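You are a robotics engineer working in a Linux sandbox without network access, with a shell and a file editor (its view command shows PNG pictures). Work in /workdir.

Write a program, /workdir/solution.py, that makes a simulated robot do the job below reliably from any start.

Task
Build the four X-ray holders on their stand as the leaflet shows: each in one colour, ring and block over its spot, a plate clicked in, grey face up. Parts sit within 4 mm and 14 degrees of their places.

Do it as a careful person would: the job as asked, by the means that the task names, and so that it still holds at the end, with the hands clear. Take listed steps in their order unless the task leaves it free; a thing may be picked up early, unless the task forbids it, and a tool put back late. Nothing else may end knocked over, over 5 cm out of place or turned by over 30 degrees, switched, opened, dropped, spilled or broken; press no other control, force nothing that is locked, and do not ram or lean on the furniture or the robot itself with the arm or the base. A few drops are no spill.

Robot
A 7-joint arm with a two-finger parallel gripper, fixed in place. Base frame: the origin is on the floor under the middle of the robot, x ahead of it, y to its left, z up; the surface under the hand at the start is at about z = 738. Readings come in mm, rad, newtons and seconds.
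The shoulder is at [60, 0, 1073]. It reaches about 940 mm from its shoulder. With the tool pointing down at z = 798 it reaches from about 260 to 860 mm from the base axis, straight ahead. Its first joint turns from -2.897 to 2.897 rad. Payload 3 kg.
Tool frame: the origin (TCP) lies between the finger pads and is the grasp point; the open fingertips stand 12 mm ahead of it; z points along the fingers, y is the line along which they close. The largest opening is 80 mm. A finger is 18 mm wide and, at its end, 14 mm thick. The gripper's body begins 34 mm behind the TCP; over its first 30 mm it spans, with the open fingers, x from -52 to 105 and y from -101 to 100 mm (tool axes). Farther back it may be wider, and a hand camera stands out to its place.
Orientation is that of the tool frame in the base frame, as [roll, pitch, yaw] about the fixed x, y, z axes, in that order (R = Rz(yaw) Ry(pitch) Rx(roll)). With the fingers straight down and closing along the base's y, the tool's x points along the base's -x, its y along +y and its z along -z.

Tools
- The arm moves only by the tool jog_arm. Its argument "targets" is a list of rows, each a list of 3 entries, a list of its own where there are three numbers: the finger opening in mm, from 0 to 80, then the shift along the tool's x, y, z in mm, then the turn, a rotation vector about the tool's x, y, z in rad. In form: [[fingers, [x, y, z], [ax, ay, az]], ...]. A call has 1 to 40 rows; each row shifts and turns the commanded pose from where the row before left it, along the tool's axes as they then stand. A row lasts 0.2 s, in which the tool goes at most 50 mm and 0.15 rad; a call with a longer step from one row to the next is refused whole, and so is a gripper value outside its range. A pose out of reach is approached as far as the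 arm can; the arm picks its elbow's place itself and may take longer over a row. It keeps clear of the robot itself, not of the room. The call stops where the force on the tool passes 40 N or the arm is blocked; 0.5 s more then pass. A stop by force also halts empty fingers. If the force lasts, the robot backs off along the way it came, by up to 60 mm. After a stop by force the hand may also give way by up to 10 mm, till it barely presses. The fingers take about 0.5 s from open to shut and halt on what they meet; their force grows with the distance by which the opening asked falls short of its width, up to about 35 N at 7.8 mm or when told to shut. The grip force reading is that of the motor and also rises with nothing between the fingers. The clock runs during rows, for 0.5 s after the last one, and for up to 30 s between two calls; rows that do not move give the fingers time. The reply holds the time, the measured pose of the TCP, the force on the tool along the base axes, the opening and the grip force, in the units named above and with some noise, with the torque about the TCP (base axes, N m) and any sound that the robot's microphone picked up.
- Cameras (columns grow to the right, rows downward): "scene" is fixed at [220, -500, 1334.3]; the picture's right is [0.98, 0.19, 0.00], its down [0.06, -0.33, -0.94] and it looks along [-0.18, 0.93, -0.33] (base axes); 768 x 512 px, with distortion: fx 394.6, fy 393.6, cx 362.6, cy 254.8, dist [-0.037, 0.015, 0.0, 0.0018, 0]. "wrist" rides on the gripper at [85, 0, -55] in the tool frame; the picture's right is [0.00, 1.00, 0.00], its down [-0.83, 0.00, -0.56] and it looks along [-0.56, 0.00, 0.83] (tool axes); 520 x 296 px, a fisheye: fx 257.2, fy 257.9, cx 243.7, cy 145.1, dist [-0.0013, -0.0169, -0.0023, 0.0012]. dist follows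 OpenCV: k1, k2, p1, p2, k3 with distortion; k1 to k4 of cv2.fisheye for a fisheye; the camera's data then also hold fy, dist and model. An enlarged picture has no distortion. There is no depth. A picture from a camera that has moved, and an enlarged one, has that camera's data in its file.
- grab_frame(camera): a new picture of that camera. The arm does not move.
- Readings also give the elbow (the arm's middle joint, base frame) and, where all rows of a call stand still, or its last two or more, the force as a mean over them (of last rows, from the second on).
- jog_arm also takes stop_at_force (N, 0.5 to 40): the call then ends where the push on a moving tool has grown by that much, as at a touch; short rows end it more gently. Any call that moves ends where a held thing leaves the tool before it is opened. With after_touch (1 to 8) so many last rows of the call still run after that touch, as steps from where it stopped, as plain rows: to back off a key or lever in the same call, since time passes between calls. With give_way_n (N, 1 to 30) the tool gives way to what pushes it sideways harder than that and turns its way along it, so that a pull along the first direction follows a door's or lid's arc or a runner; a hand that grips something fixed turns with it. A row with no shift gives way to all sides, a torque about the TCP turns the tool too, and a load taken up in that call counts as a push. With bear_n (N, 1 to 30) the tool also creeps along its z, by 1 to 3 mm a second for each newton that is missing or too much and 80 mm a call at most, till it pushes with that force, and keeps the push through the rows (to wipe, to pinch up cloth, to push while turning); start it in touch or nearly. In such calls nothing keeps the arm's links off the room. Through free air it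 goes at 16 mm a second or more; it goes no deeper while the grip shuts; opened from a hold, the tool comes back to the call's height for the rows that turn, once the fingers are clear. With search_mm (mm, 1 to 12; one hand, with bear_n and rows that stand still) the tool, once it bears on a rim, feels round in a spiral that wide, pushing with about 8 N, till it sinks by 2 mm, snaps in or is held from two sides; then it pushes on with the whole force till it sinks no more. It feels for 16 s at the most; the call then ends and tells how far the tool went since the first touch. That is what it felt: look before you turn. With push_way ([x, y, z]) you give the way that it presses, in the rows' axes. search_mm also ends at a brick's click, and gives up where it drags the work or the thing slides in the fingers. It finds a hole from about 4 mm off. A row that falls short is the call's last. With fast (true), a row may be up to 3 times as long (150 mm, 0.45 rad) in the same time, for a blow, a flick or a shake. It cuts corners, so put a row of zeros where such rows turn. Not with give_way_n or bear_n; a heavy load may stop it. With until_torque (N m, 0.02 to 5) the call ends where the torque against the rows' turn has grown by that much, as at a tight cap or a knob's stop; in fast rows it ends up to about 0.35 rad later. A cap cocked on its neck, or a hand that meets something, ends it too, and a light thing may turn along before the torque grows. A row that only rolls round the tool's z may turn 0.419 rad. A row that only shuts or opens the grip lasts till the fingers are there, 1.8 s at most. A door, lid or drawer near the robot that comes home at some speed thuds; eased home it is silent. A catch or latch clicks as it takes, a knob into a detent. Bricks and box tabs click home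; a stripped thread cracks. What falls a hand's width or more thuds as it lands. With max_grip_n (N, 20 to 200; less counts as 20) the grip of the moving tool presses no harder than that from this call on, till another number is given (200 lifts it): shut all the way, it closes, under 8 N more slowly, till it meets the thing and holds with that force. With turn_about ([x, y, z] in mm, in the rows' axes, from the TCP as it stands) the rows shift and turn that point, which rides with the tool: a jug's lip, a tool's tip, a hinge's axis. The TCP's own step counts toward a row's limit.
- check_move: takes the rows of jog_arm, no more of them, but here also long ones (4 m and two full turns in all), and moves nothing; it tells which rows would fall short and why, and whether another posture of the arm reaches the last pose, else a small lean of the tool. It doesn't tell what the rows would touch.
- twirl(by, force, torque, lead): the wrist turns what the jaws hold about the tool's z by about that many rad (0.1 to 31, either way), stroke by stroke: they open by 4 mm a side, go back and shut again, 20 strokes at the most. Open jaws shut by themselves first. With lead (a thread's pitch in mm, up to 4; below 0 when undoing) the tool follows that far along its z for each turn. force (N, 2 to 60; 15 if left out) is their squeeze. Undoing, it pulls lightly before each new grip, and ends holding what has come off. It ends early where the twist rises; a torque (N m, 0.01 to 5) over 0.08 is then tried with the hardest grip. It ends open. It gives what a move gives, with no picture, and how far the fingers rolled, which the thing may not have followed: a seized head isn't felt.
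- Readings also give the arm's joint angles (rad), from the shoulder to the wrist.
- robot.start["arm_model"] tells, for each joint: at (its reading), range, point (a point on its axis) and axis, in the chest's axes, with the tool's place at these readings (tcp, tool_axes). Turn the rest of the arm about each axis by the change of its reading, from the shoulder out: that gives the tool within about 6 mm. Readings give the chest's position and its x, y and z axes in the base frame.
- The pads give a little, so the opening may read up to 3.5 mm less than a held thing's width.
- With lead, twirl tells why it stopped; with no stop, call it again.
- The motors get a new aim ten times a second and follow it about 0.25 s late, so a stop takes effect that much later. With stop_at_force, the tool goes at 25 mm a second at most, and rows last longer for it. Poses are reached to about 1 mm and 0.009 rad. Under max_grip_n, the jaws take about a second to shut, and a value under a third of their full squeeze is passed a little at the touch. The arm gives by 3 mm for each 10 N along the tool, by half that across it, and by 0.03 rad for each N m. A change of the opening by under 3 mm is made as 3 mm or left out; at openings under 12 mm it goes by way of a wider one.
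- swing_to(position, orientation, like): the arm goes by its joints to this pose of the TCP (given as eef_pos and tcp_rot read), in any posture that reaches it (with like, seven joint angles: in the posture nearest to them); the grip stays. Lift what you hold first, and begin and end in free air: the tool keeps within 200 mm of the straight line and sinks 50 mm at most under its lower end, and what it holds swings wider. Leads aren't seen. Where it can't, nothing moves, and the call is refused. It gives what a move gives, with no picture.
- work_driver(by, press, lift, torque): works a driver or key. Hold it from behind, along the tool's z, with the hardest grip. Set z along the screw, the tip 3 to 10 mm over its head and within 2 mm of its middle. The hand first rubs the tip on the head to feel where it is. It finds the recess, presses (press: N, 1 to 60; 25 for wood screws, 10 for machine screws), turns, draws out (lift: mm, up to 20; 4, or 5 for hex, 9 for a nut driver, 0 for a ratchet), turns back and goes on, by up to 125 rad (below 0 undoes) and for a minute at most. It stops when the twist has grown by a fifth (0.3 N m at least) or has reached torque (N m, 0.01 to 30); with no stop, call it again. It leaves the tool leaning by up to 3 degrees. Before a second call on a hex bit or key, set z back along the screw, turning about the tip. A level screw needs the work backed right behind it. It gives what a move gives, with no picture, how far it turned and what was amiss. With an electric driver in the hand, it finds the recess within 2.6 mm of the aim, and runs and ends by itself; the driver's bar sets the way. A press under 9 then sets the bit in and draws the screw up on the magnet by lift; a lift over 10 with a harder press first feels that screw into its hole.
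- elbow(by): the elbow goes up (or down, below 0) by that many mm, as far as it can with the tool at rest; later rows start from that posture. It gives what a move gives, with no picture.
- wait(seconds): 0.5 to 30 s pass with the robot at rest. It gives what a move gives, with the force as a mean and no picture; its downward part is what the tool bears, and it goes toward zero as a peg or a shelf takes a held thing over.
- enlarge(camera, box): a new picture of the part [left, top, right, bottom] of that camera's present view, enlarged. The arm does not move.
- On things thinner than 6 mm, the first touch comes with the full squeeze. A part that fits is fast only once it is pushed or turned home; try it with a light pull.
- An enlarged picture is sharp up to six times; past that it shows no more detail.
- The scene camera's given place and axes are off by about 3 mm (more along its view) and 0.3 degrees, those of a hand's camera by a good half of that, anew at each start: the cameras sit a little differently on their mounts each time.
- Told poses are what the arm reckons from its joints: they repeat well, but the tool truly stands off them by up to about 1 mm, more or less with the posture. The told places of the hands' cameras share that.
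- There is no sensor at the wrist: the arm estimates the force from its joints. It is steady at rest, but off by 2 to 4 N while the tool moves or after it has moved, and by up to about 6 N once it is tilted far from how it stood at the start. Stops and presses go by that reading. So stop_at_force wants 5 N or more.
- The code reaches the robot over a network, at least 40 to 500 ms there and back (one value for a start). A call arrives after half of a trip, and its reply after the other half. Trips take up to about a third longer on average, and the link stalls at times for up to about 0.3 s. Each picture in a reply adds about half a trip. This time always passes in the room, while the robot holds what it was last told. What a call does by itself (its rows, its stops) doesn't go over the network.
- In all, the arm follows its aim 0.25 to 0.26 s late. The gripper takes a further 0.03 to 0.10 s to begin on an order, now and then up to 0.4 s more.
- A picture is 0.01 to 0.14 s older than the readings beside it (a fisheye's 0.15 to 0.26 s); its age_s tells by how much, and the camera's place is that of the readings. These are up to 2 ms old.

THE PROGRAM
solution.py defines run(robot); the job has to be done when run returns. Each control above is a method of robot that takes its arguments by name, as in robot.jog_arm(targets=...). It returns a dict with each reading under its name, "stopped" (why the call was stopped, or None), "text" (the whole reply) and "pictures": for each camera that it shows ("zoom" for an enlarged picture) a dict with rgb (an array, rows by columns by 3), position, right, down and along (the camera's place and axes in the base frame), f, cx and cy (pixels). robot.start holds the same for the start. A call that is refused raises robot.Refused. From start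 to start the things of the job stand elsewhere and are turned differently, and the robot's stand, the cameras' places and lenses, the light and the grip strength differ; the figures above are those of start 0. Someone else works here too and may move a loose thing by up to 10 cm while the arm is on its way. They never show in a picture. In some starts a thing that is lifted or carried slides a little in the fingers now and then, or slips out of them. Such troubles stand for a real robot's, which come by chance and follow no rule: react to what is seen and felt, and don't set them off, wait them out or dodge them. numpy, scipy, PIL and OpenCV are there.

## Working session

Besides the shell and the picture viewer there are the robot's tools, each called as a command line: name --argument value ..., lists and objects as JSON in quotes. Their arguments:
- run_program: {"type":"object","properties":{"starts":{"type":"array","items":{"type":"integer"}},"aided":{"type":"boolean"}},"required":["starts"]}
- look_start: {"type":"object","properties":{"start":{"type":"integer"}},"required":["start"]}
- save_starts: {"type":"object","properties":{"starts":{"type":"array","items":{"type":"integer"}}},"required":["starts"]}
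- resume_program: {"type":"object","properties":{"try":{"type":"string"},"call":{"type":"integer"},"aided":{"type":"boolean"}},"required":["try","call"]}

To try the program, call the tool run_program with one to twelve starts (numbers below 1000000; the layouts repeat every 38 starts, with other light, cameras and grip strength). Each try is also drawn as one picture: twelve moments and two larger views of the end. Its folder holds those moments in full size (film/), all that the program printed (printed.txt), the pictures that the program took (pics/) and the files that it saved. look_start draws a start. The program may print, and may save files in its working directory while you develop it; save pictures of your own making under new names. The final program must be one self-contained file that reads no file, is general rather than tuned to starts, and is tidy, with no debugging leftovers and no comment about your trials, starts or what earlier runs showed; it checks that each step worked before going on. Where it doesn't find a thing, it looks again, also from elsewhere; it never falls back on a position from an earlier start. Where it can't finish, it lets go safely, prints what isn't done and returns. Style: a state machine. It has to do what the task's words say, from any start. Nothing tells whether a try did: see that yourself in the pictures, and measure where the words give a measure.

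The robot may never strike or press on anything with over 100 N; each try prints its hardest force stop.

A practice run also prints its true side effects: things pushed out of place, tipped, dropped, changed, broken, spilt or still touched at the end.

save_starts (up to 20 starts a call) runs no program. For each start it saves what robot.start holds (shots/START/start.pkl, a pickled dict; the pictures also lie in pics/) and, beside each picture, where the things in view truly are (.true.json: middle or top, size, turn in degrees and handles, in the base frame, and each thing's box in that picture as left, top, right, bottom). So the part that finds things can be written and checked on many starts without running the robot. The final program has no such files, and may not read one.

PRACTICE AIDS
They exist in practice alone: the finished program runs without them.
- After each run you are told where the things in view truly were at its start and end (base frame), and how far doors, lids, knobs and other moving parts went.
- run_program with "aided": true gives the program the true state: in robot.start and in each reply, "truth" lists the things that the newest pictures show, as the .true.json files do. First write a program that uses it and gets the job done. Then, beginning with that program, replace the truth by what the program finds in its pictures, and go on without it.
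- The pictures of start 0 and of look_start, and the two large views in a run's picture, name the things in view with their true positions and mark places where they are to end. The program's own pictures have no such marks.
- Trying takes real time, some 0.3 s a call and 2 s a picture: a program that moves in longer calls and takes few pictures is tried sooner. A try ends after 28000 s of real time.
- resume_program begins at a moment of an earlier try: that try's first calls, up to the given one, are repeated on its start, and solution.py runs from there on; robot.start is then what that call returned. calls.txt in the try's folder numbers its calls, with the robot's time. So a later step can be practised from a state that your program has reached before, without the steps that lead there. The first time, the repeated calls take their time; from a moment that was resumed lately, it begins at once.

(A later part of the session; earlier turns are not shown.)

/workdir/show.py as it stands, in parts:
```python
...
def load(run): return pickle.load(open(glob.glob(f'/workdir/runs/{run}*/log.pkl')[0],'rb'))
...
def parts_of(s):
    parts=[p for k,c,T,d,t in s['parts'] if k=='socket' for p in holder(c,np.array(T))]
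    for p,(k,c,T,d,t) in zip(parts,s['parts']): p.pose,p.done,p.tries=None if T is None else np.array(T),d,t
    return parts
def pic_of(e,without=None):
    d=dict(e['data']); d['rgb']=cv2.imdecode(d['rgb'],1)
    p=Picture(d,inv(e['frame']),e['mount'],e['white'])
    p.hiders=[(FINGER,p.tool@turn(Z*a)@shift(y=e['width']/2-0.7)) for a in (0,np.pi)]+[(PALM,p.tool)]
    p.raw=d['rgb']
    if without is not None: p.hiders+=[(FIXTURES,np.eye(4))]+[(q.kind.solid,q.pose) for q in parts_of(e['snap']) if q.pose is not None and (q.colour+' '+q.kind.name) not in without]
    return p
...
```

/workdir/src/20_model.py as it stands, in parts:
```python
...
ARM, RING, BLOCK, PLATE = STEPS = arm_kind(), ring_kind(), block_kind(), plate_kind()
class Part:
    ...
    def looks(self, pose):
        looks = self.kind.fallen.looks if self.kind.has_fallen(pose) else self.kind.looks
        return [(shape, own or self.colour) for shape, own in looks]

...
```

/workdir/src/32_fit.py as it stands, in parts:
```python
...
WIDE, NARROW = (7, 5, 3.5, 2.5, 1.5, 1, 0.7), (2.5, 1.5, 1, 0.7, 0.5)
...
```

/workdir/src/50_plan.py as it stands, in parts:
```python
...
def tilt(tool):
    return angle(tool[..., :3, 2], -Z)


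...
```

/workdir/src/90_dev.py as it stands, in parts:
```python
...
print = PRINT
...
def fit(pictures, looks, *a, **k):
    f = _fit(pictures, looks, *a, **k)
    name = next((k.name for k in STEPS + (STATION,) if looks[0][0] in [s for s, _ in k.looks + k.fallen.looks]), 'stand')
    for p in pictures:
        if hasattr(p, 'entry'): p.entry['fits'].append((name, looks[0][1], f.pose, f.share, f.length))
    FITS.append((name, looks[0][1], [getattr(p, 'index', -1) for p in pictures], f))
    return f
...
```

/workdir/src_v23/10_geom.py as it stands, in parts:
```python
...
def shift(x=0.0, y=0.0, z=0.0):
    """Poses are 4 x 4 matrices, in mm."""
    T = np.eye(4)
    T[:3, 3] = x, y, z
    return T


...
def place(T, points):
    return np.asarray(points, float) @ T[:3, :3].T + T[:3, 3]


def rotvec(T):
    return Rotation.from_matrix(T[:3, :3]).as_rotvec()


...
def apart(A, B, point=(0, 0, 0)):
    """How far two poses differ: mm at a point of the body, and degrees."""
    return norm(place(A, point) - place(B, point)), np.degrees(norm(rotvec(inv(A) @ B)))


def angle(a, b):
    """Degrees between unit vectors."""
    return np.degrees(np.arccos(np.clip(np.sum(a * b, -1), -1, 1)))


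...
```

```bash
cd /workdir && cat src/90_dev.py build.py show.py st.sh endcheck.py tmp/d4.py ed.py; ls runs | tail -40
```

```text
# ================= development logging =================
import pickle, time, traceback
np.set_printoptions(suppress=True, linewidth=200, precision=2)
LOG = []
import builtins, io
DETAIL = io.StringIO()
def dprint(*a): builtins.print(*a, file=DETAIL)
def PRINT(*a): dprint('!!', *a); builtins.print(*a)
print = PRINT
OPT = dict(verbose=1, stop=None, resume=None)
def fmt(T): return '%s r%s' % (T[:3, 3].round(2), np.degrees(rotvec(T)).round(1))
class Spy:
    def __init__(s, robot): s.r = robot; s.start = robot.start; s.Refused = robot.Refused; s.n = OPT.get('call', 0); s.last = robot.start; s.truth = robot.start.get('truth')
    def __getattr__(s, name):
        def f(**kw):
            s.n += 1
            r = getattr(s.r, name)(**kw)
            if r.get('truth'): s.truth = r['truth']
            if name in ('grab_frame', 'enlarge'): s.data = list(r['pictures'].values())[0]
            else: s.last = r
            return r
        return f
_photo = Hand.photo
def photo(self, points=None):
    p = _photo(self, points); d = dict(self.robot.data); d['rgb'] = cv2.imencode('.png', np.ascontiguousarray(d['rgb']))[1]
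    p.entry = dict(data=d, frame=self.frame, mount=self.mount, white=self.white, width=self.width, n=self.robot.n, fits=[], snap=snap(JOB), state=JOB.now, part=str(JOB.part))
    LOG.append(p.entry); p.index = len(LOG) - 1
    return p
Hand.photo = photo
_call = Hand.call
RNG = np.random.default_rng(0)
def call(self, control, **kw):
    p = OPT.get('chaos', {}).get(JOB.part.kind.name, 0) if JOB.held is not None and self.width > 0.6 and JOB.part.tries < 5 and JOB.now in ('GRASP', 'CARRY', 'ALIGN') else 0
    if control != 'wait' and RNG.random() < p * (1 if control == 'swing_to' else 0.04 if JOB.now == 'ALIGN' else 0.3):
        if control == 'swing_to':
            q = self.joints + (np.array(kw['like']) - self.joints) * RNG.uniform(.1, 1); T = forward(q[None])[0][0]
            _call(self, control, position=T[:3, 3].tolist(), like=q.tolist(), orientation=Rotation.from_matrix(T[:3, :3]).as_euler('xyz').tolist())
        else: _call(self, control, **dict(kw, targets=kw['targets'][:RNG.integers(1, len(kw['targets']) + 1)]))
        z = [0, 0, 0]; _call(self, 'jog_arm', targets=[[min(80, self.width + 14), z, z]] * 3 + [[0, z, z]] * 2)
        self.aim, self.steady = self.pose, False
        PRINT('  CHAOS #%d drops %s at %s, w %.1f' % (self.robot.n, JOB.part, self.pose[:3, 3].round(), self.width)); return False
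    ok = _call(self, control, **kw); r = self.robot.last
    extra = [l for l in r['text'].split('\n') if l.split(':')[0] not in BASEKEYS and not l.startswith('stopped')]
    if OPT['verbose'] > 1 or not ok or extra or (OPT['verbose'] and JOB.now in ('INSERT', 'PRESS')):
        dprint('    #%d %s t%.1f at %s F%s w%.1f %s %s' % (self.robot.n, control, r['clock'], self.pose[:3, 3].round(1), (np.array(r['force']) @ self.frame[:3, :3]).round(1), r['width'], r['stopped'] or '', extra or ''))
    return ok
Hand.call = call
BASEKEYS = ['stops so far', 'clock', 'eef_pos', 'tcp_rot', 'force', 'moment', 'width', 'finger_force', 'joint angles', 'elbow', 'chest position', 'chest axes', 'mean force', "joints allow a turn about the tool's z of"]
_fit = fit
def fit(pictures, looks, *a, **k):
    f = _fit(pictures, looks, *a, **k)
    name = next((k.name for k in STEPS + (STATION,) if looks[0][0] in [s for s, _ in k.looks + k.fallen.looks]), 'stand')
    for p in pictures:
        if hasattr(p, 'entry'): p.entry['fits'].append((name, looks[0][1], f.pose, f.share, f.length))
    FITS.append((name, looks[0][1], [getattr(p, 'index', -1) for p in pictures], f))
    return f
FITS = []
def snap(j):
    return dict(parts=[(p.kind.name, p.colour, None if p.pose is None else p.pose.tolist(), bool(p.done), p.tries) for p in j.parts],
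                frame=j.hand.frame.tolist(), mount=j.hand.mount.tolist(), aim=j.hand.aim.tolist(), opening=j.hand.opening,
                part=j.parts.index(j.part) if j.part in j.parts else None, held=None if j.held is None else j.held.tolist(),
                width=j.pick.grasp.width if j.pick else 0)
def restore(j, s):
    j.hand.work_in(np.array(s['frame'])); j.hand.mount = np.array(s['mount']); j.hand.aim = np.array(s['aim']); j.hand.opening = s['opening']
    j.parts = [p for k, c, T, d, t in s['parts'] if k == 'socket' for p in holder(c, np.array(T))]
    for p, (k, c, T, d, t) in zip(j.parts, s['parts']): p.pose, p.done, p.tries = None if T is None else np.array(T), d, t
    j.part = None if s['part'] is None else j.parts[s['part']]
    j.held = None if s['held'] is None else np.array(s['held'])
    for p in j.parts: p.latched |= p.done
    if j.part and j.part.base.done: j.grasps = j.room(*j.holder_of(j.part)).mounting(j.part, [g for g in j.part.kind.grasps if g.final])
    j.pick = Pick(0, Grasp(np.eye(4) if j.held is None else inv(j.held), s['width'], 0, True), None, 0, 0, 0)
SNAPS = []
class Stop(Exception): pass
def wrap(name):
    inner = getattr(Job, name.lower())
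    def outer(self):
        self.now = name; t = time.process_time(); n = self.hand.robot.n; FITS.clear(); SNAPS.append((n, name, snap(self)))
        if OPT['stop'] and OPT['stop'](self, name): raise Stop
        try: return inner(self)
        finally:
            if name != 'CHOOSE':
                dprint('%s %s calls %d-%d t%.0f cpu %.1f' % (name, self.part or '', n, self.hand.robot.n, self.hand.robot.last.get('clock', 0), time.process_time() - t))
            groups = {}
            for k, c, idx, f in FITS: groups.setdefault((k, c, tuple(idx)), []).append(f)
            for (k, c, idx), fs in groups.items():
                f = max(fs, key=merit); dprint('    fit %s %s pics %s x%d share %.2f n%d %s' % (c, k, list(idx), len(fs), f.share, f.length, fmt(f.pose)))
            if name == 'PLAN' and self.pick:
                g = self.pick.grasp; dprint('    pick cost %.1f opening %.0f tilt %.0f pad %s dir %s tumble %s' % (self.pick.cost, self.pick.opening, tilt(self.pick.pose @ g.tool), place(g.tool, 3 * Z).round(1), g.tool[:3, 2].round(2), not g.final))
            if name == 'ALIGN' and self.held is not None: dprint('    held vs grasp', fmt(self.pick.grasp.tool @ self.held), 'seat', fmt(self.part.seat()), 'now', fmt(self.hand.pose @ self.held))
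            if name in ('VERIFY', 'LOCATE', 'SEARCH', 'SURVEY', 'ALIGN') and self.hand.robot.truth and self.part:
                for t in self.hand.robot.truth:
                    c = place(inv(self.hand.frame), t['centre']); p = self.part; T = self.hand.pose @ self.held if self.held is not None else p.pose
                    if t['name'].endswith(p.kind.name) and (t['name'].startswith(p.colour) or p.kind is PLATE and (T is None or norm(c - T[:3, 3]) < 30)):
                        dprint('    TRUTH', c.round(1), 'tilt', t['tilt'], 'mine', None if T is None else place(T, p.kind.solid.middle).round(1))
    setattr(Job, name.lower(), outer)
for _s in State:
    if hasattr(Job, _s.name.lower()): wrap(_s.name)
def run(robot):
    global JOB, RNG
    RNG = np.random.default_rng(OPT.get('seed', 0) + int(abs(robot.start['eef_pos'][0]) * 10))
    LOG.clear(); SNAPS.clear()
    JOB = Job(Spy(robot)); JOB.now = ''
    try:
        if OPT['resume']:
            name, s = OPT['resume']; restore(JOB, s); JOB.hand.photo()
            if OPT.get('script'): OPT['script'](JOB)
            else:
                JOB.find_stand = lambda: State[name]; JOB.run()
        else: JOB.run()
    except Stop: PRINT('STOPPED by dev')
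    except Exception: PRINT(traceback.format_exc())
    finally:
        dprint('frame', twist(JOB.hand.frame).round(4).tolist(), 'mount', twist(inv(MOUNT) @ JOB.hand.mount).round(4).tolist())
        open('detail.txt', 'w').write(DETAIL.getvalue()); DETAIL.seek(0); DETAIL.truncate()
        pickle.dump(dict(log=LOG, snaps=SNAPS), open('log.pkl', 'wb'))
"""build.py [final] [stop=EXPR] [resume=RUN:CALL] [v=N] [script=FILE]"""
import sys,glob,pickle
a=dict((x.split('=',1)+[''])[:2] for x in sys.argv[1:])
s=''.join(open(f).read().rstrip('\n')+('\n\n' if f.endswith('00_head.py') else '\n\n\n') for f in sorted(glob.glob('/workdir/src/[0-7][0-9]_*.py'))).rstrip()+'\n'
if 'final' not in a:
    s+=open('/workdir/src/90_dev.py').read()
    if 'stop' in a: s+="OPT['stop']=lambda j,name: %s\n"%a['stop']
    if 'chaos' in a: s+="OPT['chaos']=dict(%s); OPT['seed']=%s\n"%(a['chaos'],a.get('seed',0))
    if 'v' in a: s+="OPT['verbose']=%s\n"%a['v']
    if 'resume' in a:
        run,n=a['resume'].split(':'); S=pickle.load(open(glob.glob(f'/workdir/runs/{run}*/log.pkl')[0],'rb'))['snaps']
        n,name,snap=[x for x in S if x[0]==int(n)][0]; print('resume',n,name)
        s+="OPT['resume']=%r; OPT['call']=%d\n"%((name,snap),n)
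    if 'script' in a: s+=open(a['script']).read()+"\nOPT['script']=globals().get('script')\n"
open('/workdir/solution.py','w').write(s); compile(s,'s','exec'); print(s.count('\n'),'lines')
"""show.py RUN idx,idx,... [cols] [scale] [raw]"""
import sys
from dev2 import *
def load(run): return pickle.load(open(glob.glob(f'/workdir/runs/{run}*/log.pkl')[0],'rb'))
KINDS={k.name:k for k in STEPS+(STATION,)}
def parts_of(s):
    parts=[p for k,c,T,d,t in s['parts'] if k=='socket' for p in holder(c,np.array(T))]
    for p,(k,c,T,d,t) in zip(parts,s['parts']): p.pose,p.done,p.tries=None if T is None else np.array(T),d,t
    return parts
def pic_of(e,without=None):
    d=dict(e['data']); d['rgb']=cv2.imdecode(d['rgb'],1)
    p=Picture(d,inv(e['frame']),e['mount'],e['white'])
    p.hiders=[(FINGER,p.tool@turn(Z*a)@shift(y=e['width']/2-0.7)) for a in (0,np.pi)]+[(PALM,p.tool)]
    p.raw=d['rgb']
    if without is not None: p.hiders+=[(FIXTURES,np.eye(4))]+[(q.kind.solid,q.pose) for q in parts_of(e['snap']) if q.pose is not None and (q.colour+' '+q.kind.name) not in without]
    return p
def show(L,idx,cols=3,scale=1,raw=False,out='tmp/a.png'):
    ims=[]
    for i in idx:
        e=L[i]; p=pic_of(e); best={}
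        for k,c,T,sh,n in e['fits']:
            if k in KINDS and ((k,c) not in best or merit(Fit(T,sh,n))>merit(best[k,c])): best[k,c]=Fit(T,sh,n)
        p.rgb=p.raw
        im=draw(p,[] if raw else [(s,f.pose) for (k,c),f in best.items() for s,_ in KINDS[k].looks if f.share>0.2])
        cv2.putText(im,'%d #%d %s'%(i,e['n'],e['state']),(4,16),0,0.55,(0,0,255),2)
        ims.append(im)
    mont(ims,out,cols,scale)
if __name__=='__main__':
    a=sys.argv; idx=[j for x in a[2].split(',') for j in (range(int(x.split('-')[0]),int(x.split('-')[1])+1) if '-' in x else [int(x)])]
    show(load(a[1])['log'],idx,int(a[3]) if len(a)>3 else 3,float(a[4]) if len(a)>4 else 1,len(a)>5)
class FakeRobot:
    Refused=RuntimeError
    def __init__(s): s.start=start(0)
def job_at(run,n,name=None):
    S=[x for x in load(run)['snaps'] if x[0]==n and name in (None,x[1])][0][2]
    j=Job(FakeRobot()); j.hand.work_in(np.array(S['frame'])); j.hand.mount=np.array(S['mount']); j.hand.aim=j.hand.pose=np.array(S['aim'])
    j.parts=parts_of(S); j.part=None if S['part'] is None else j.parts[S['part']]; j.held=None if S['held'] is None else np.array(S['held'])
    return j
def fmt(T): return '%s r%s' % (T[:3, 3].round(2), np.degrees(rotvec(T)).round(1))
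#!/bin/bash
# compact state sequence of a run
python3 - "$1" <<'P'
import re,sys,glob
t=open(glob.glob(f'/workdir/runs/{sys.argv[1]}*/detail.txt')[0]).read(); last=None; out=''
for l in t.split('\n'):
    m=re.match(r"([A-Z_]+) (?:the (\w+) holder's (\w+))? ?calls (\d+)-(\d+)",l)
    if m:
        if m.group(2,3)!=last: out+='\n%s %s #%s:'%m.group(2,3,4); last=m.group(2,3)
        out+=' '+m.group(1)
    elif l.startswith('!!'): out+=' <<'+l[3:].strip().split(': ')[-1][:70]+'>>'
out=out.replace(' LOCATE PLAN GRASP CARRY ALIGN INSERT VERIFY',' ok').replace(' LOCATE PLAN GRASP LAY_DOWN',' relay')
print(re.sub(r'(: ok)\n',r'\1; ',out))
P
from show import *
for run in sys.argv[1:]:
    P=parts_of(load(run)['snaps'][-1][2]); out={}
    for i,p in enumerate(P):
        if p.kind is STATION or p.pose is None: continue
        N=P[i//5*5].pose@p.kind.seat; pt={ARM:(0,0,125),RING:(0,-36,3),BLOCK:(0,-36,32),PLATE:(0,0,0)}[p.kind]
        out.setdefault(p.kind.name,[]).append('%.1f/%.0f'%min((apart(N,p.pose@s,pt) for s in p.kind.symmetries),key=lambda a:a[1]))
    print(run,' | '.join(k+' '+' '.join(v) for k,v in out.items()))
from show import *
import collections
S=collections.defaultdict(list)
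for run in sys.argv[1:]:
    for i,e in enumerate(load(run)['log']):
        first={}
        for k,c,T,sh,n in e['fits']: first.setdefault(k,[]).append((sh,n))
        for k,v in first.items():
            if e['state'] in('ALIGN','VERIFY','INSPECT','GRASP'): S[e['state'],e['part'].split()[-1] if e['state']!='INSPECT' else '',k].append((round(float(v[0][0]),2),v[0][1],run[-2:],i))
for k,v in sorted(S.items()): v.sort(); print(k,len(v),'med',v[len(v)//2][0],' '.join('%.2f/n%d@%s:%d'%x for x in (v[:4] if k[0] in('ALIGN','GRASP') else v[:8:2])))
def sub(f,a,b):
    f='/workdir/src/'+[x for x in __import__('os').listdir('/workdir/src') if x.startswith(f)][0]
    s=open(f).read(); assert s.count(a)==1,(f,a[:60],s.count(a)); open(f,'w').write(s.replace(a,b))
def swap(f,start,end,new):
    """replace from start up to (not including) end"""
    f='/workdir/src/'+[x for x in __import__('os').listdir('/workdir/src') if x.startswith(f)][0]
    s=open(f).read(); assert s.count(start)==1,(start,s.count(start)); i=s.index(start); j=s.index(end,i+1) if end else len(s)
    open(f,'w').write(s[:i]+new+s[j:])
003_start0
004_start2
005_start2
006_start0
007_start2
008_start2
009_start0
010_start0
011_start0
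012_start0
013_start0
014_start0
015_start1
015_start2
015_start3
016_start2
017_start2
018_start2
019_start2
020_start2
021_start1
022_start1
023_start1
024_start4
024_start5
025_start6
025_start7
025_start8
025_start9
026_start10
026_start11
026_start12
027_start11
028_start13
028_start14
028_start15
028_start16
028_start17
028_start18
028_start19
```

```bash
cd /workdir && cp -r src src_v28 && ./py tmp/d4.py 025_start6 025_start7 025_start8 025_start9 028_start13 028_start14 028_start15 028_start16 028_start17 028_start18 028_start19; ./py show.py 028_start19 112 1 1.5
```

```text
('ALIGN', 'arm', 'arm') 87 med 0.97 0.44/n178@19:53 0.88/n169@t6:42 0.89/n174@t6:35 0.89/n180@t7:49
('ALIGN', 'arm', 'socket') 87 med 1.0 0.83/n60@t6:43 0.83/n65@t6:42 0.83/n65@t9:28 0.83/n65@t9:42
('ALIGN', 'block', 'arm') 88 med 0.56 0.00/n0@13:99 0.00/n0@13:100 0.37/n52@t8:126 0.38/n56@16:104
('ALIGN', 'block', 'block') 88 med 0.98 0.88/n227@19:120 0.88/n231@14:106 0.89/n227@19:121 0.89/n232@14:107
('ALIGN', 'plate', 'block') 88 med 0.98 0.45/n86@t6:149 0.82/n155@t6:148 0.94/n87@t9:154 0.94/n88@t9:147
('ALIGN', 'plate', 'plate') 88 med 1.0 1.00/n154@13:120 1.00/n154@13:121 1.00/n154@13:127 1.00/n154@13:128
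('ALIGN', 'ring', 'arm') 88 med 0.86 0.48/n84@19:85 0.49/n76@13:71 0.54/n121@t7:57 0.58/n82@19:59
('ALIGN', 'ring', 'ring') 89 med 0.93 0.64/n203@14:74 0.70/n182@17:70 0.71/n182@17:71 0.77/n187@t7:86
('GRASP', 'arm', 'arm') 44 med 0.97 0.84/n174@t8:34 0.84/n174@t8:41 0.85/n174@t7:34 0.87/n174@t6:48
('GRASP', 'block', 'block') 55 med 0.99 0.62/n246@19:112 0.66/n254@t9:124 0.67/n246@t6:110 0.67/n254@t9:110
('GRASP', 'plate', 'plate') 44 med 1.0 1.00/n154@13:119 1.00/n154@13:126 1.00/n154@13:133 1.00/n154@13:140
('GRASP', 'ring', 'ring') 68 med 0.98 0.00/n212@t9:62 0.02/n203@t7:62 0.75/n211@t9:89 0.80/n217@t9:55
('INSPECT', '', 'arm') 90 med 0.82 0.44/n105@16:153 0.45/n106@t6:159 0.53/n106@16:155 0.62/n104@19:160
('INSPECT', '', 'block') 88 med 0.95 0.71/n236@t6:163 0.79/n243@t6:165 0.83/n238@t7:158 0.84/n233@t9:163
('INSPECT', '', 'plate') 88 med 1.0 0.99/n308@t7:158 0.99/n308@t9:163 1.00/n308@13:145 1.00/n308@13:147
('INSPECT', '', 'ring') 88 med 0.92 0.88/n412@17:147 0.89/n411@t9:167 0.89/n413@16:159 0.89/n415@t6:165
('VERIFY', 'arm', 'arm') 88 med 0.92 0.69/n311@19:48 0.74/n312@t6:44 0.78/n311@19:54 0.79/n311@19:41
('VERIFY', 'block', 'arm') 94 med 0.83 0.42/n105@t6:113 0.44/n105@t8:127 0.59/n105@17:111 0.60/n107@t6:127
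('VERIFY', 'block', 'block') 88 med 0.98 0.88/n474@19:108 0.92/n408@t9:106 0.93/n403@t6:106 0.95/n403@t6:120
('VERIFY', 'block', 'ring') 88 med 0.94 0.88/n416@t9:106 0.90/n410@17:111 0.90/n413@16:123 0.90/n413@t8:112
('VERIFY', 'plate', 'arm') 94 med 0.83 0.48/n106@t6:143 0.53/n106@16:130 0.54/n104@14:147 0.56/n107@t8:141
('VERIFY', 'plate', 'block') 90 med 0.96 0.69/n246@t9:159 0.74/n238@t6:150 0.86/n265@19:131 0.87/n232@16:137
('VERIFY', 'plate', 'plate') 90 med 1.0 1.00/n308@13:122 1.00/n308@13:129 1.00/n308@13:136 1.00/n308@13:143
('VERIFY', 'plate', 'ring') 90 med 0.93 0.86/n414@t7:152 0.86/n415@t9:159 0.87/n416@t9:148 0.88/n416@t6:157
('VERIFY', 'ring', 'arm') 88 med 0.87 0.66/n193@19:61 0.68/n192@t6:84 0.73/n192@19:72 0.77/n193@t8:65
('VERIFY', 'ring', 'ring') 88 med 0.96 0.92/n414@t9:85 0.93/n414@t9:92 0.93/n415@t6:73 0.93/n417@17:83
```

View /workdir/tmp/a.png

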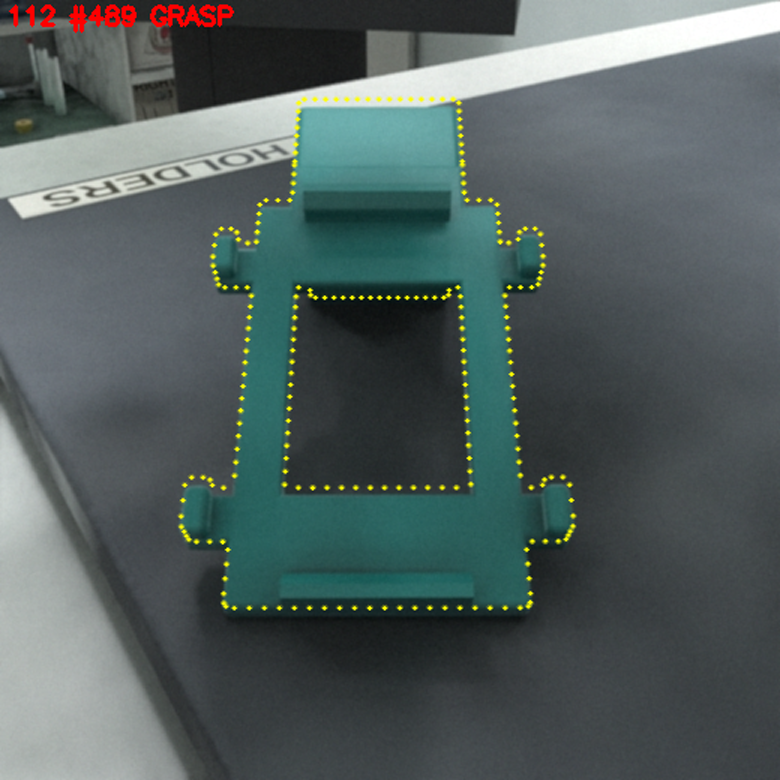

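```bash
cd /workdir && cat > tmp/d5.py <<'E'
from show import *
runs=sys.argv[1:]
rows=[]
for run in runs:
    D=load(run)
    for i,e in enumerate(D['log']):
        if e['state']!='GRASP' or not e['fits']: continue
        k,c,T,sh,n=e['fits'][0]
        P=parts_of(e['snap']); part=P[e['snap']['part']]
        p=pic_of(e,[part.colour+' '+part.kind.name])
        pose=min((part.pose@s for s in part.kind.symmetries),key=lambda A:apart(A,T)[1])
        fr=shift(*place(pose, part.kind.looks[0][0].middle))
        out=[]
        for spread,reach in (((0.6,0.6,0.3,.008,.008,.008),NARROW),((1,1,0.7,.012,.012,.012),NARROW),((1,1,1,.02,.02,.02),(2.5,2.5,2,1.5,1,.7,.5))):
            f=fit([p],part.looks(pose),pose,spread,reach,fr)
            out.append('%.2f %s %.1f'%(f.share,(place(f.pose,part.kind.solid.middle)-place(pose,part.kind.solid.middle)).round(1),apart(f.pose,pose)[1]))
        if sh<0.86: print(run[-7:],i,k,'tilt %.0f'%tilt(p.tool),'cam',angle(p.pose[:3,2],-Z).round(),' | '.join(out))
E
./py tmp/d5.py 025_start6 025_start7 025_start8 025_start9 028_start13 028_start14 028_start15 028_start16 028_start17 028_start18 028_start19
```

```text
_start6 110 block tilt 38 cam 72.0 0.67 [-0.1 -0.2 -0.1] 0.1 | 0.74 [-0.2 -0.2 -0.4] 0.1 | 0.81 [-0.  -0.3 -0.8] 0.2
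_start7 34 arm tilt 18 cam 52.0 0.85 [ 0.1  0.1 -0. ] 0.1 | 0.85 [ 0.1  0.1 -0. ] 0.2 | 0.85 [ 0.1  0.  -0. ] 0.2
_start7 62 ring tilt 12 cam 22.0 0.02 [0. 0. 0.] 0.0 | 0.02 [0. 0. 0.] 0.0 | 0.02 [0. 0. 0.] 0.0
_start8 34 arm tilt 17 cam 52.0 0.84 [-0.1 -0.1 -0. ] 0.0 | 0.96 [-0.2 -0.4 -0.1] 0.0 | 0.96 [-0.1 -0.4 -0.3] 0.1
_start8 41 arm tilt 18 cam 52.0 0.84 [-0.1 -0.1 -0. ] 0.0 | 0.96 [-0.1 -0.4 -0.2] 0.0 | 0.96 [-0.1 -0.4 -0.4] 0.2
_start8 109 block tilt 17 cam 52.0 0.69 [ 0.2 -0.1 -0.1] 0.1 | 0.97 [ 0.7 -0.2 -0.4] 0.2 | 0.93 [ 0.6 -0.2 -0.6] 0.2
_start9 55 ring tilt 7 cam 41.0 0.80 [ 0.1  0.1 -0.1] 0.0 | 0.96 [ 0.1  0.1 -0.3] 0.1 | 0.96 [ 0.2  0.1 -0.5] 0.2
_start9 62 ring tilt 0 cam 34.0 0.00 [0. 0. 0.] 0.0 | 0.00 [0. 0. 0.] 0.0 | 0.00 [0. 0. 0.] 0.0
_start9 89 ring tilt 24 cam 58.0 0.75 [-0.2  0.3  0. ] 0.1 | 0.95 [-0.3  0.9  0. ] 0.2 | 0.96 [-0.3  0.8  0. ] 0.4
_start9 103 block tilt 29 cam 63.0 0.84 [-0.1  0.1 -0. ] 0.1 | 0.90 [-0.5  0.4 -0.2] 0.2 | 0.92 [-0.5  0.5 -0.3] 0.4
_start9 110 block tilt 35 cam 69.0 0.67 [-0.2  0.2  0. ] 0.1 | 0.89 [0.  0.7 0. ] 0.2 | 0.92 [ 0.   0.8 -0.2] 0.7
_start9 124 block tilt 35 cam 69.0 0.66 [-0.2  0.1  0. ] 0.1 | 0.80 [-0.5  0.6  0.2] 0.1 | 0.88 [-0.5  0.6  0.3] 0.5
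start13 55 ring tilt 6 cam 40.0 0.83 [-0.5 -0.1 -0.1] 0.1 | 0.81 [-0.5 -0.  -0.3] 0.2 | 0.81 [-0.5 -0.  -0.5] 0.4
start13 87 block tilt 35 cam 69.0 0.81 [ 0.2  0.1 -0.2] 0.1 | 0.98 [ 0.  -0.1 -0.7] 0.0 | 0.96 [-0.  -0.3 -0.9] 0.2
start13 112 block tilt 26 cam 60.0 0.81 [-0.3  0.  -0.2] 0.1 | 0.90 [-0.1 -0.  -0.7] 0.1 | 0.90 [ 0.  -0.  -0.8] 0.2
start14 55 ring tilt 0 cam 34.0 0.82 [ 0.3  0.1 -0.1] 0.1 | 0.82 [ 0.3  0.1 -0.2] 0.1 | 0.82 [ 0.3  0.  -0.2] 0.2
start17 101 block tilt 39 cam 73.0 0.79 [-0.2  0.3 -0. ] 0.1 | 0.82 [-0.5  0.4 -0.1] 0.2 | 0.82 [-0.5  0.4 -0.2] 0.4
start18 84 ring tilt 26 cam 9.0 0.85 [-0.2  0.3 -0. ] 0.0 | 0.83 [-0.3  0.3 -0.1] 0.1 | 0.82 [-0.3  0.3 -0.1] 0.2
start18 120 block tilt 35 cam 69.0 0.75 [-0.1  0.2 -0. ] 0.0 | 0.89 [-0.7  0.5 -0. ] 0.2 | 0.89 [-0.7  0.5 -0.1] 0.5
start19 112 block tilt 29 cam 63.0 0.62 [ 0.6 -0.2 -0. ] 0.1 | 0.99 [ 0.9  0.2 -0.6] 0.1 | 0.99 [ 0.8  0.1 -0.7] 0.2
```

```bash
cd /workdir && ./py endcheck.py 025_start6 025_start7 025_start8 025_start9 028_start13 028_start14 028_start15 028_start16 028_start17 028_start18 028_start19; ls runs/028_start19 runs/028_start19/film; ls start0 start0/pics; cat runs/028_start19/printed.txt | tail -5
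```

```text
025_start6 arm 2.3/1 0.7/0 0.6/0 0.6/0 | ring 2.3/2 2.2/3 2.5/3 2.3/3 | block 3.3/2 3.0/2 3.2/2 2.8/2 | plate 3.2/2 2.9/2 2.8/2 2.8/3
025_start7 arm 1.2/0 0.9/0 0.6/0 0.8/0 | ring 1.7/2 1.6/2 1.9/3 1.6/2 | block 2.7/2 2.5/2 2.4/2 2.4/2 | plate 2.7/2 2.5/2 2.4/2 2.6/2
025_start8 arm 1.0/0 1.2/0 0.8/0 0.3/0 | ring 2.3/2 2.1/2 2.1/3 2.2/3 | block 3.0/2 3.0/2 2.5/2 2.2/2 | plate 2.9/2 2.9/2 2.4/2 2.1/2
025_start9 arm 0.2/0 0.4/0 0.6/0 0.4/0 | ring 1.3/2 1.3/2 1.4/2 1.6/2 | block 1.7/2 2.0/2 2.0/2 2.2/2 | plate 1.5/2 1.8/2 1.9/2 2.1/2
028_start13 arm 0.6/0 0.4/0 0.8/0 0.6/0 | ring 2.2/3 2.1/3 2.1/3 2.3/3 | block 2.8/2 2.8/2 2.9/2 2.7/3 | plate 2.8/2 2.8/2 2.8/2 2.5/2
028_start14 arm 0.4/0 0.4/0 0.7/0 2.1/1 | ring 1.6/2 1.6/2 1.5/2 1.7/2 | block 1.8/2 2.0/2 2.1/2 2.9/2 | plate 1.8/2 1.9/2 2.0/2 2.9/2
028_start15 arm 0.7/0 0.9/0 0.6/0 0.8/0 | ring 1.6/2 1.7/2 1.6/2 1.9/2 | block 2.2/2 2.4/2 2.2/2 2.3/2 | plate 2.3/2 2.4/2 2.2/2 2.3/2
028_start16 arm 2.1/1 2.4/1 2.0/1 2.6/2 | ring 1.9/2 1.7/2 1.9/2 2.0/2 | block 2.9/1 3.2/2 2.5/2 3.2/2 | plate 2.9/2 3.1/2 2.5/2 3.3/3
028_start17 arm 0.5/0 0.8/0 0.5/0 0.5/0 | ring 1.4/2 1.7/3 1.8/2 1.6/2 | block 2.1/2 2.3/2 2.4/2 2.3/2 | plate 2.2/3 2.3/2 2.5/2 2.4/2
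028_start18 arm 0.5/0 0.5/0 0.9/0 0.9/0 | ring 1.6/2 1.8/2 1.0/1 1.5/2 | block 1.9/2 2.1/2 2.1/2 2.5/2 | plate 1.9/2 1.9/2 2.2/2 2.4/2
028_start19 arm 1.7/1 2.1/2 2.0/1 0.4/0 | ring 2.5/3 2.4/3 2.4/2 2.3/3 | block 2.8/2 3.2/3 4.0/3 2.4/2 | plate 2.7/2 3.0/3 4.0/3 2.4/2
runs/028_start19:
calls.txt
detail.txt
film
film.png
log.pkl
pics
printed.txt
solution.py

runs/028_start19/film:
00_0s.png
01_60s.png
02_94s.png
03_135s.png
04_195s.png
05_268s.png
06_371s.png
07_514s.png
08_711s.png
09_830s.png
10_970s.png
11_1135s.png
start0:
pics

start0/pics:
000_scene.json
000_scene.png
000_wrist.json
000_wrist.png
All four holders are built.
```

View /workdir/runs/028_start19/film.png

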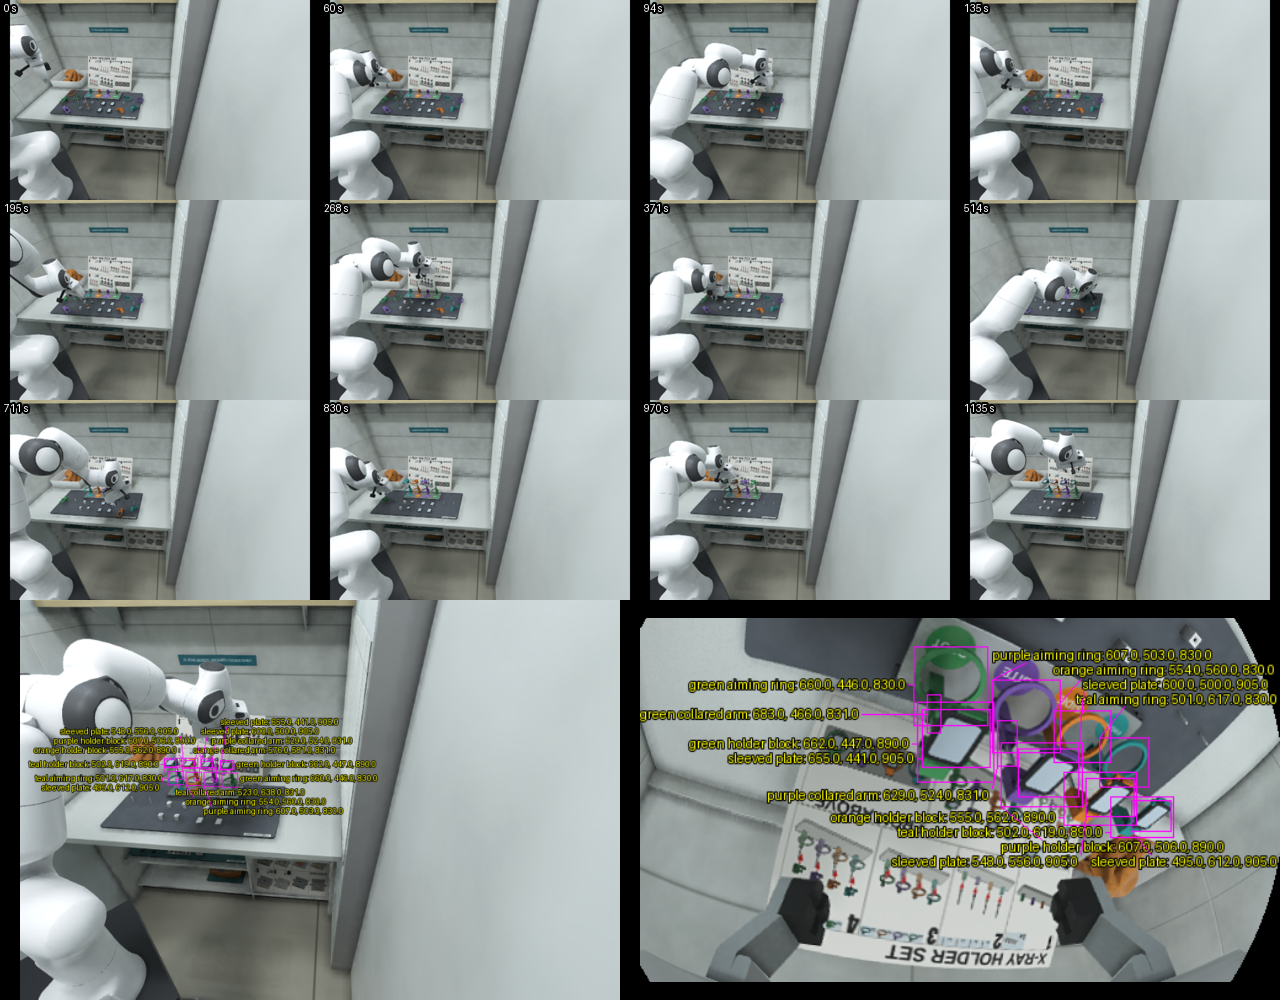

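```bash
cd /workdir && cat > tmp/d6.py <<'E'
from show import *
for run in sys.argv[1:]:
    S=load(run)['snaps']; print(run)
    for col in range(4):
        last=None; line=''
        for (n,name,s),(n2,name2,s2) in zip(S,S[1:]):
            if name not in('VERIFY','INSPECT') or (name=='VERIFY' and s['part']//5!=col): continue
            P=parts_of(s2)[col*5:col*5+5]; line+=' | '+name[0]+':'
            for p in P[1:]:
                if p.done and p.kind in (ARM,BLOCK):
                    N=P[0].pose@p.kind.seat; pt={ARM:(0,0,125),RING:(0,-36,3),BLOCK:(0,-36,32),PLATE:(0,0,0)}[p.kind]
                    d=(place(p.pose,pt)-place(N,pt)); line+=' %s %.1f,%.1f'%(p.kind.name[0],d[0],d[1])+(',%.1f y%.1f'%(d[2],np.degrees(rotvec(p.pose)[2])) if p.kind is BLOCK else '')
        print(line)
E
./py tmp/d6.py 025_start6 025_start8 028_start13 028_start14 028_start16 028_start19
```

```text
025_start6
 | V: a 0.5,-0.8 | V: a 0.6,-1.7 | V: a 0.6,-2.3 b 0.6,-2.7,-1.8 y-0.1 | V: a 0.5,-2.1 b 0.8,-2.5,-1.9 y0.1 | I: a 0.8,-2.1 b 1.1,-2.5,-1.8 y0.0
 | V: a 0.1,0.5 | V: a 0.4,-1.4 | V: a 0.5,-1.1 b 0.5,-2.2,-2.2 y-0.1 | V: a 0.6,-1.8 b 0.6,-2.4,-1.8 y-0.1 | I: a 0.2,-0.7 b 0.9,-2.4,-1.6 y0.1
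 | V: a 0.3,0.1 | V: a -0.1,-0.8 | V: a 1.0,-1.3 b 2.1,-1.9,-1.5 y1.1 | V: a 0.4,-0.1 b 1.8,-1.3,-2.4 y0.6 | I: a 0.6,-0.2 b 1.5,-1.5,-2.3 y-0.2
 | V: a 0.3,0.4 | V: a 1.3,-0.5 | V: a 0.8,-1.2 b 0.9,-1.7,-2.1 y-0.4 | V: a 0.7,-0.4 b 1.3,-1.9,-1.6 y-0.1 | I: a 0.6,-0.2 b 1.1,-1.9,-1.6 y0.1
025_start8
 | V: a 0.7,-1.6 | V: a 0.5,-1.7 | V: a -0.1,-2.4 b -0.1,-2.9,-1.6 y0.1 | V: a 0.0,-2.2 b -0.2,-2.9,-1.7 y-0.2 | I: a 0.2,-1.0 b -0.1,-2.6,-1.6 y0.1
 | V: a 0.2,-0.5 | V: a 0.3,-1.2 | V: a -0.4,-0.9 b -0.6,-2.1,-1.7 y-0.0 | V: a -0.5,-1.2 b -0.5,-2.6,-1.5 y0.1 | I: a -0.6,-1.0 b -0.6,-2.4,-1.5 y0.2
 | V: a 0.5,0.0 | V: a -0.1,-0.6 | V: a 0.6,-0.4 b 1.0,-1.8,-1.7 y0.2 | V: a 0.8,-1.4 b 1.0,-2.0,-1.8 y0.2 | I: a 0.7,-0.5 b 0.9,-1.8,-1.6 y0.0
 | V: a 0.3,0.6 | V: a 0.1,-0.8 | V: a 0.0,-0.2 b 0.5,-1.4,-1.7 y0.2 | V: a 0.0,0.0 b 0.2,-1.3,-1.7 y-0.1 | I: a -0.2,-0.3 b -0.1,-1.6,-1.6 y-0.2
028_start13
 | V: a -0.5,-0.7 | V: a -0.3,-1.1 | V: a 0.4,-0.5 b 0.8,-2.1,-1.8 y0.2 | V: a 0.1,-0.8 b 0.7,-2.3,-1.7 y0.4 | I: a 0.3,-0.5 b 1.0,-2.1,-1.6 y0.2
 | V: a -0.0,-0.1 | V: a -0.2,-0.8 | V: a -0.4,-0.7 b -0.4,-2.1,-1.7 y0.2 | V: a -0.6,-0.5 b -0.6,-2.2,-1.5 y0.1 | I: a -0.3,-0.3 b -0.8,-2.1,-1.6 y-0.2
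 | V: a -0.1,-0.4 | V: a -0.4,-1.2 | V: a -0.1,-0.7 b 0.2,-2.4,-1.7 y0.1 | V: a 0.1,-0.6 b 0.4,-2.0,-1.6 y0.1 | I: a 0.2,-0.8 b 0.6,-2.3,-1.6 y-0.0
 | V: a -0.2,-0.5 | V: a -0.1,-1.2 | V: a 0.1,-0.7 b 0.0,-2.1,-1.7 y-0.1 | V: a -0.3,-0.5 b -0.3,-1.9,-1.5 y-0.2 | I: a -0.3,-0.5 b -0.2,-2.1,-1.7 y-0.3
028_start14
 | V: a 0.1,0.1 | V: a -0.1,-0.7 | V: a -0.5,-0.5 b -1.1,-1.5,-1.0 y-0.0 | V: a 0.2,-0.6 b -0.2,-1.6,-1.1 y0.1 | I: a 0.2,-0.4 b -0.3,-1.4,-1.2 y-0.0
 | V: a -0.0,0.3 | V: a -0.6,-0.9 | V: a 0.1,-0.8 b -0.4,-1.6,-1.0 y-0.1 | V: a 0.0,-0.7 b -0.6,-1.6,-1.1 y-0.5 | I: a 0.0,-0.4 b -0.6,-1.4,-1.3 y-0.3
 | V: a -0.4,-0.2 | V: a -0.1,-1.0 | V: a -0.1,-0.8 b -0.1,-1.7,-1.1 y-0.2 | V: a -0.2,-0.7 b 0.4,-1.6,-1.2 y0.0 | I: a 0.2,-0.7 b 0.5,-1.6,-1.2 y-0.0
 | V: a -0.9,-0.5 | V: a -0.0,-1.4 | V: a -0.3,-0.7 b -0.3,-1.8,-1.1 y0.2 | V: a -1.7,-1.8 b -3.4,-1.8,-1.0 y-2.0 | I: a -1.5,-1.4 b -2.0,-1.7,-1.2 y-0.0
028_start16
 | V: a -0.2,-0.9 | V: a -0.2,-1.7 | V: a -0.4,-1.2 b -0.6,-2.2,-1.3 y-0.2 | V: a -0.6,-1.0 b -1.0,-2.0,-1.2 y-0.5 | I: a -0.6,-2.0 b -0.9,-2.5,-1.2 y-0.1
 | V: a -0.2,-1.3 | V: a -1.2,-1.3 | V: a -1.2,-0.9 b -1.7,-1.9,-1.3 y-0.1 | V: a -1.1,-2.1 b -1.4,-2.5,-1.0 y-0.1 | I: a -1.2,-2.0 b -1.6,-2.5,-1.1 y-0.0
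 | V: a 0.3,0.0 | V: a -0.9,-1.2 | V: a -1.1,-1.7 b -0.9,-1.8,-1.5 y0.1 | V: a -0.9,-1.7 b -0.7,-1.9,-1.6 y0.2 | I: a -0.9,-1.7 b -0.8,-1.9,-1.4 y0.0
 | V: a 0.1,-0.0 | V: a -0.1,-1.0 | V: a 0.4,-0.8 b -0.1,-2.0,-1.4 y-0.5 | V: a -0.9,-1.5 b -2.2,-1.7,-1.3 y-1.6 | I: a -1.6,-2.1 b -2.4,-1.9,-1.1 y-1.5
028_start19
 | V: a 0.3,0.1 | V: a 0.1,-1.2 | V: a 0.3,-0.4 b 0.6,-1.9,-1.6 y0.2 | V: a -1.0,-1.2 b -0.8,-2.0,-1.9 y-0.1 | I: a -0.7,-1.4 b -0.5,-2.0,-1.8 y0.1
 | V: a -0.2,0.9 | V: a -0.0,-1.2 | V: a -0.0,-0.8 b 0.3,-2.2,-1.8 y0.2 | V: a -1.6,-1.6 b -2.8,-2.2,-1.6 y-2.1 | I: a -1.6,-1.3 b -1.5,-2.1,-1.8 y0.0
 | V: a 0.9,0.3 | V: a -0.5,-1.3 | V: a -0.3,-0.7 b -0.1,-2.0,-1.8 y0.1 | V: a -1.6,-1.3 b -3.5,-1.7,-1.8 y-2.4 | I: a -1.4,-1.2 b -3.3,-1.5,-1.7 y-2.4
 | V: a -0.3,-0.2 | V: a -0.3,-1.1 | V: a -0.4,-1.3 b -0.5,-2.0,-1.9 y-0.2 | V: a -0.2,-0.3 b -0.3,-2.0,-1.6 y-0.1 | I: a -0.2,-0.3 b -0.3,-1.8,-1.6 y-0.2
```

```bash
cd /workdir && for r in 028_start19 028_start14; do grep -n "plate calls" runs/$r/detail.txt | head -0; awk "/CARRY the purple holder's plate/,/VERIFY the purple holder's plate/" runs/$r/detail.txt | cut -c1-220; done; awk "/CARRY the green holder's plate/,/VERIFY the green holder's plate/" runs/028_start14/detail.txt | cut -c1-220
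```

```text
CARRY the purple holder's plate calls 677-680 t1060 cpu 0.1
ALIGN the purple holder's plate calls 680-687 t1066 cpu 0.2
    fit light plate pics [150] x1 share 1.00 n154 [ 38.79 -38.31 176.23] r[ 2.  -0.1  0. ]
    fit purple block pics [150] x1 share 0.97 n149 [ 38.68  -0.56 116.53] r[ 2.4 -0.1  0. ]
    fit light plate pics [151] x1 share 1.00 n154 [ 38.68 -37.41 163.03] r[ 2.5 -0.1  0. ]
    fit purple block pics [151] x1 share 1.00 n90 [ 38.66  -0.49 116.51] r[ 2.4 -0.1  0. ]
    held vs grasp [-0.39 -0.6  -0.39] r[-0.6  0.1 -0.1] seat [ 38.62 -37.9  149.58] r[ 2.4 -0.1  0. ] now [ 38.73 -38.28 156.43] r[ 2.4 -0.1  0.1]
    TRUTH [ 38.7 -38.  155.5] tilt 2 mine [ 38.7 -38.3 156.4]
    #688 jog_arm t1068.1 at [ 39.2 -37.5 156.9] F[0.7 0.2 5.6] w32.1  
    #689 jog_arm t1069.2 at [ 39.2 -37.5 157.6] F[ 1.  -1.9  9.5] w32.1  
    #690 jog_arm t1070.4 at [ 39.3 -37.1 157.6] F[ 1.  -3.  13.2] w32.1  
    #691 jog_arm t1071.5 at [ 39.3 -36.8 154.1] F[ 1.  -3.1 12. ] w32.1  ['heard: snap']
    #692 jog_arm t1072.4 at [ 39.4 -37.5 155. ] F[ 1.1 -0.7  2.1] w32.1  
    #693 jog_arm t1073.7 at [ 39.5 -37.9 154.1] F[ 1.1  1.  -0.2] w42.0  
    #694 jog_arm t1074.8 at [ 39.4 -37.5 184.1] F[ 0.3  0.3 -2. ] w42.0  
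INSERT the purple holder's plate calls 687-694 t1075 cpu 0.0
VERIFY the purple holder's plate calls 694-700 t1083 cpu 0.8
CARRY the purple holder's plate calls 692-695 t1037 cpu 0.1
ALIGN the purple holder's plate calls 695-702 t1044 cpu 0.2
    fit light plate pics [152] x1 share 1.00 n154 [ 38.6  -37.72 177.25] r[ 1.7  0.2 -0. ]
    fit purple block pics [152] x1 share 0.99 n155 [ 39.09  -0.62 116.75] r[ 1.7  0.  -0.1]
    fit light plate pics [153] x1 share 1.00 n154 [ 38.52 -37.41 163.12] r[ 1.8  0.2 -0.1]
    fit purple block pics [153] x1 share 0.97 n86 [ 39.04  -0.51 116.73] r[ 1.7  0.  -0.1]
    held vs grasp [-0.   0.4 -0.7] r[ 0. -0. -0.] seat [ 38.97 -37.49 150.28] r[ 1.7  0.  -0.1] now [ 39.18 -37.4  157.38] r[ 1.9  0.3 -0. ]
    TRUTH [ 39.1 -37.6 158. ] tilt 2 mine [ 39.2 -37.4 157.4]
    #703 jog_arm t1045.0 at [ 39.6 -38.4 157.9] F[ 1.6 -2.1  4.3] w32.1  
    #704 jog_arm t1046.0 at [ 39.6 -37.9 157.4] F[ 1.2 -2.9  7.7] w32.1  
    #705 jog_arm t1047.1 at [ 39.4 -38.  156.3] F[ 0.7 -3.5 10.7] w32.1  
    #706 jog_arm t1048.1 at [ 39.  -37.7 155.9] F[ 1.5 -4.5 14.2] w32.1  
    #707 jog_arm t1049.2 at [ 39.4 -37.5 156. ] F[ 1.1 -5.9 16.9] w32.1  
    #708 jog_arm t1050.3 at [ 39.7 -37.4 156. ] F[ 1.3 -7.5 21.1] w32.1  
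    #709 jog_arm t1051.3 at [ 40.  -37.5 153.7] F[ 1.3 -8.5 19.8] w32.3  ['heard: snap']
    #710 jog_arm t1052.4 at [ 39.4 -39.2 154.7] F[ 1.2 -3.4  4.7] w32.3  
    #711 jog_arm t1054.3 at [ 39.3 -39.6 155. ] F[ 1.4 -0.6  0.9] w42.4  
    #712 jog_arm t1055.3 at [ 39.4 -38.2 183.3] F[ 1.7 -2.5 -1.7] w42.4  
INSERT the purple holder's plate calls 702-712 t1055 cpu 0.0
VERIFY the purple holder's plate calls 712-718 t1064 cpu 0.5
CARRY the green holder's plate calls 656-659 t989 cpu 0.1
ALIGN the green holder's plate calls 659-666 t995 cpu 0.2
    fit light plate pics [145] x1 share 1.00 n154 [116.57 -37.09 177.4 ] r[ 1.8 -0.1  0.1]
    fit green block pics [145] x1 share 0.97 n153 [116.61  -0.51 116.81] r[ 1.7 -0.1  0.1]
    fit light plate pics [146] x1 share 1.00 n154 [116.58 -37.23 163.13] r[ 1.8 -0.2  0.2]
    fit green block pics [146] x1 share 0.99 n86 [116.63  -0.5  116.79] r[ 1.7 -0.1  0.1]
    held vs grasp [ 0.    0.37 -0.78] r[ 0.4 -0.1  0.1] seat [116.66 -37.53 150.28] r[ 1.7 -0.1  0.1] now [116.19 -37.73 157.58] r[ 1.7 -0.2  0.1]
    TRUTH [116.9 -37.5 158. ] tilt 2 mine [116.2 -37.7 157.6]
    #667 jog_arm t996.6 at [116.8 -38.3 158. ] F[ 1.8 -2.9  4.3] w32.1  
    #668 jog_arm t997.7 at [116.9 -37.9 157.3] F[ 1.3 -3.8  6.4] w32.1  
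    #669 jog_arm t998.8 at [116.6 -38.  156.5] F[ 1.1 -4.3  9.5] w32.1  
    #670 jog_arm t999.8 at [116.8 -37.3 156.4] F[ 0.6 -4.2 11.6] w32.1  ['heard: snap']
    #671 jog_arm t1000.7 at [116.8 -38.5 157. ] F[ 2.2 -3.   0.7] w32.1  
    #672 jog_arm t1002.1 at [116.7 -38.4 156.4] F[ 2.6 -1.4 -0.5] w42.1  
    #673 jog_arm t1003.2 at [116.6 -38.7 186.4] F[ 0.5 -2.9 -1.8] w42.1  
INSERT the green holder's plate calls 666-673 t1003 cpu 0.0
VERIFY the green holder's plate calls 673-679 t1012 cpu 0.9
```

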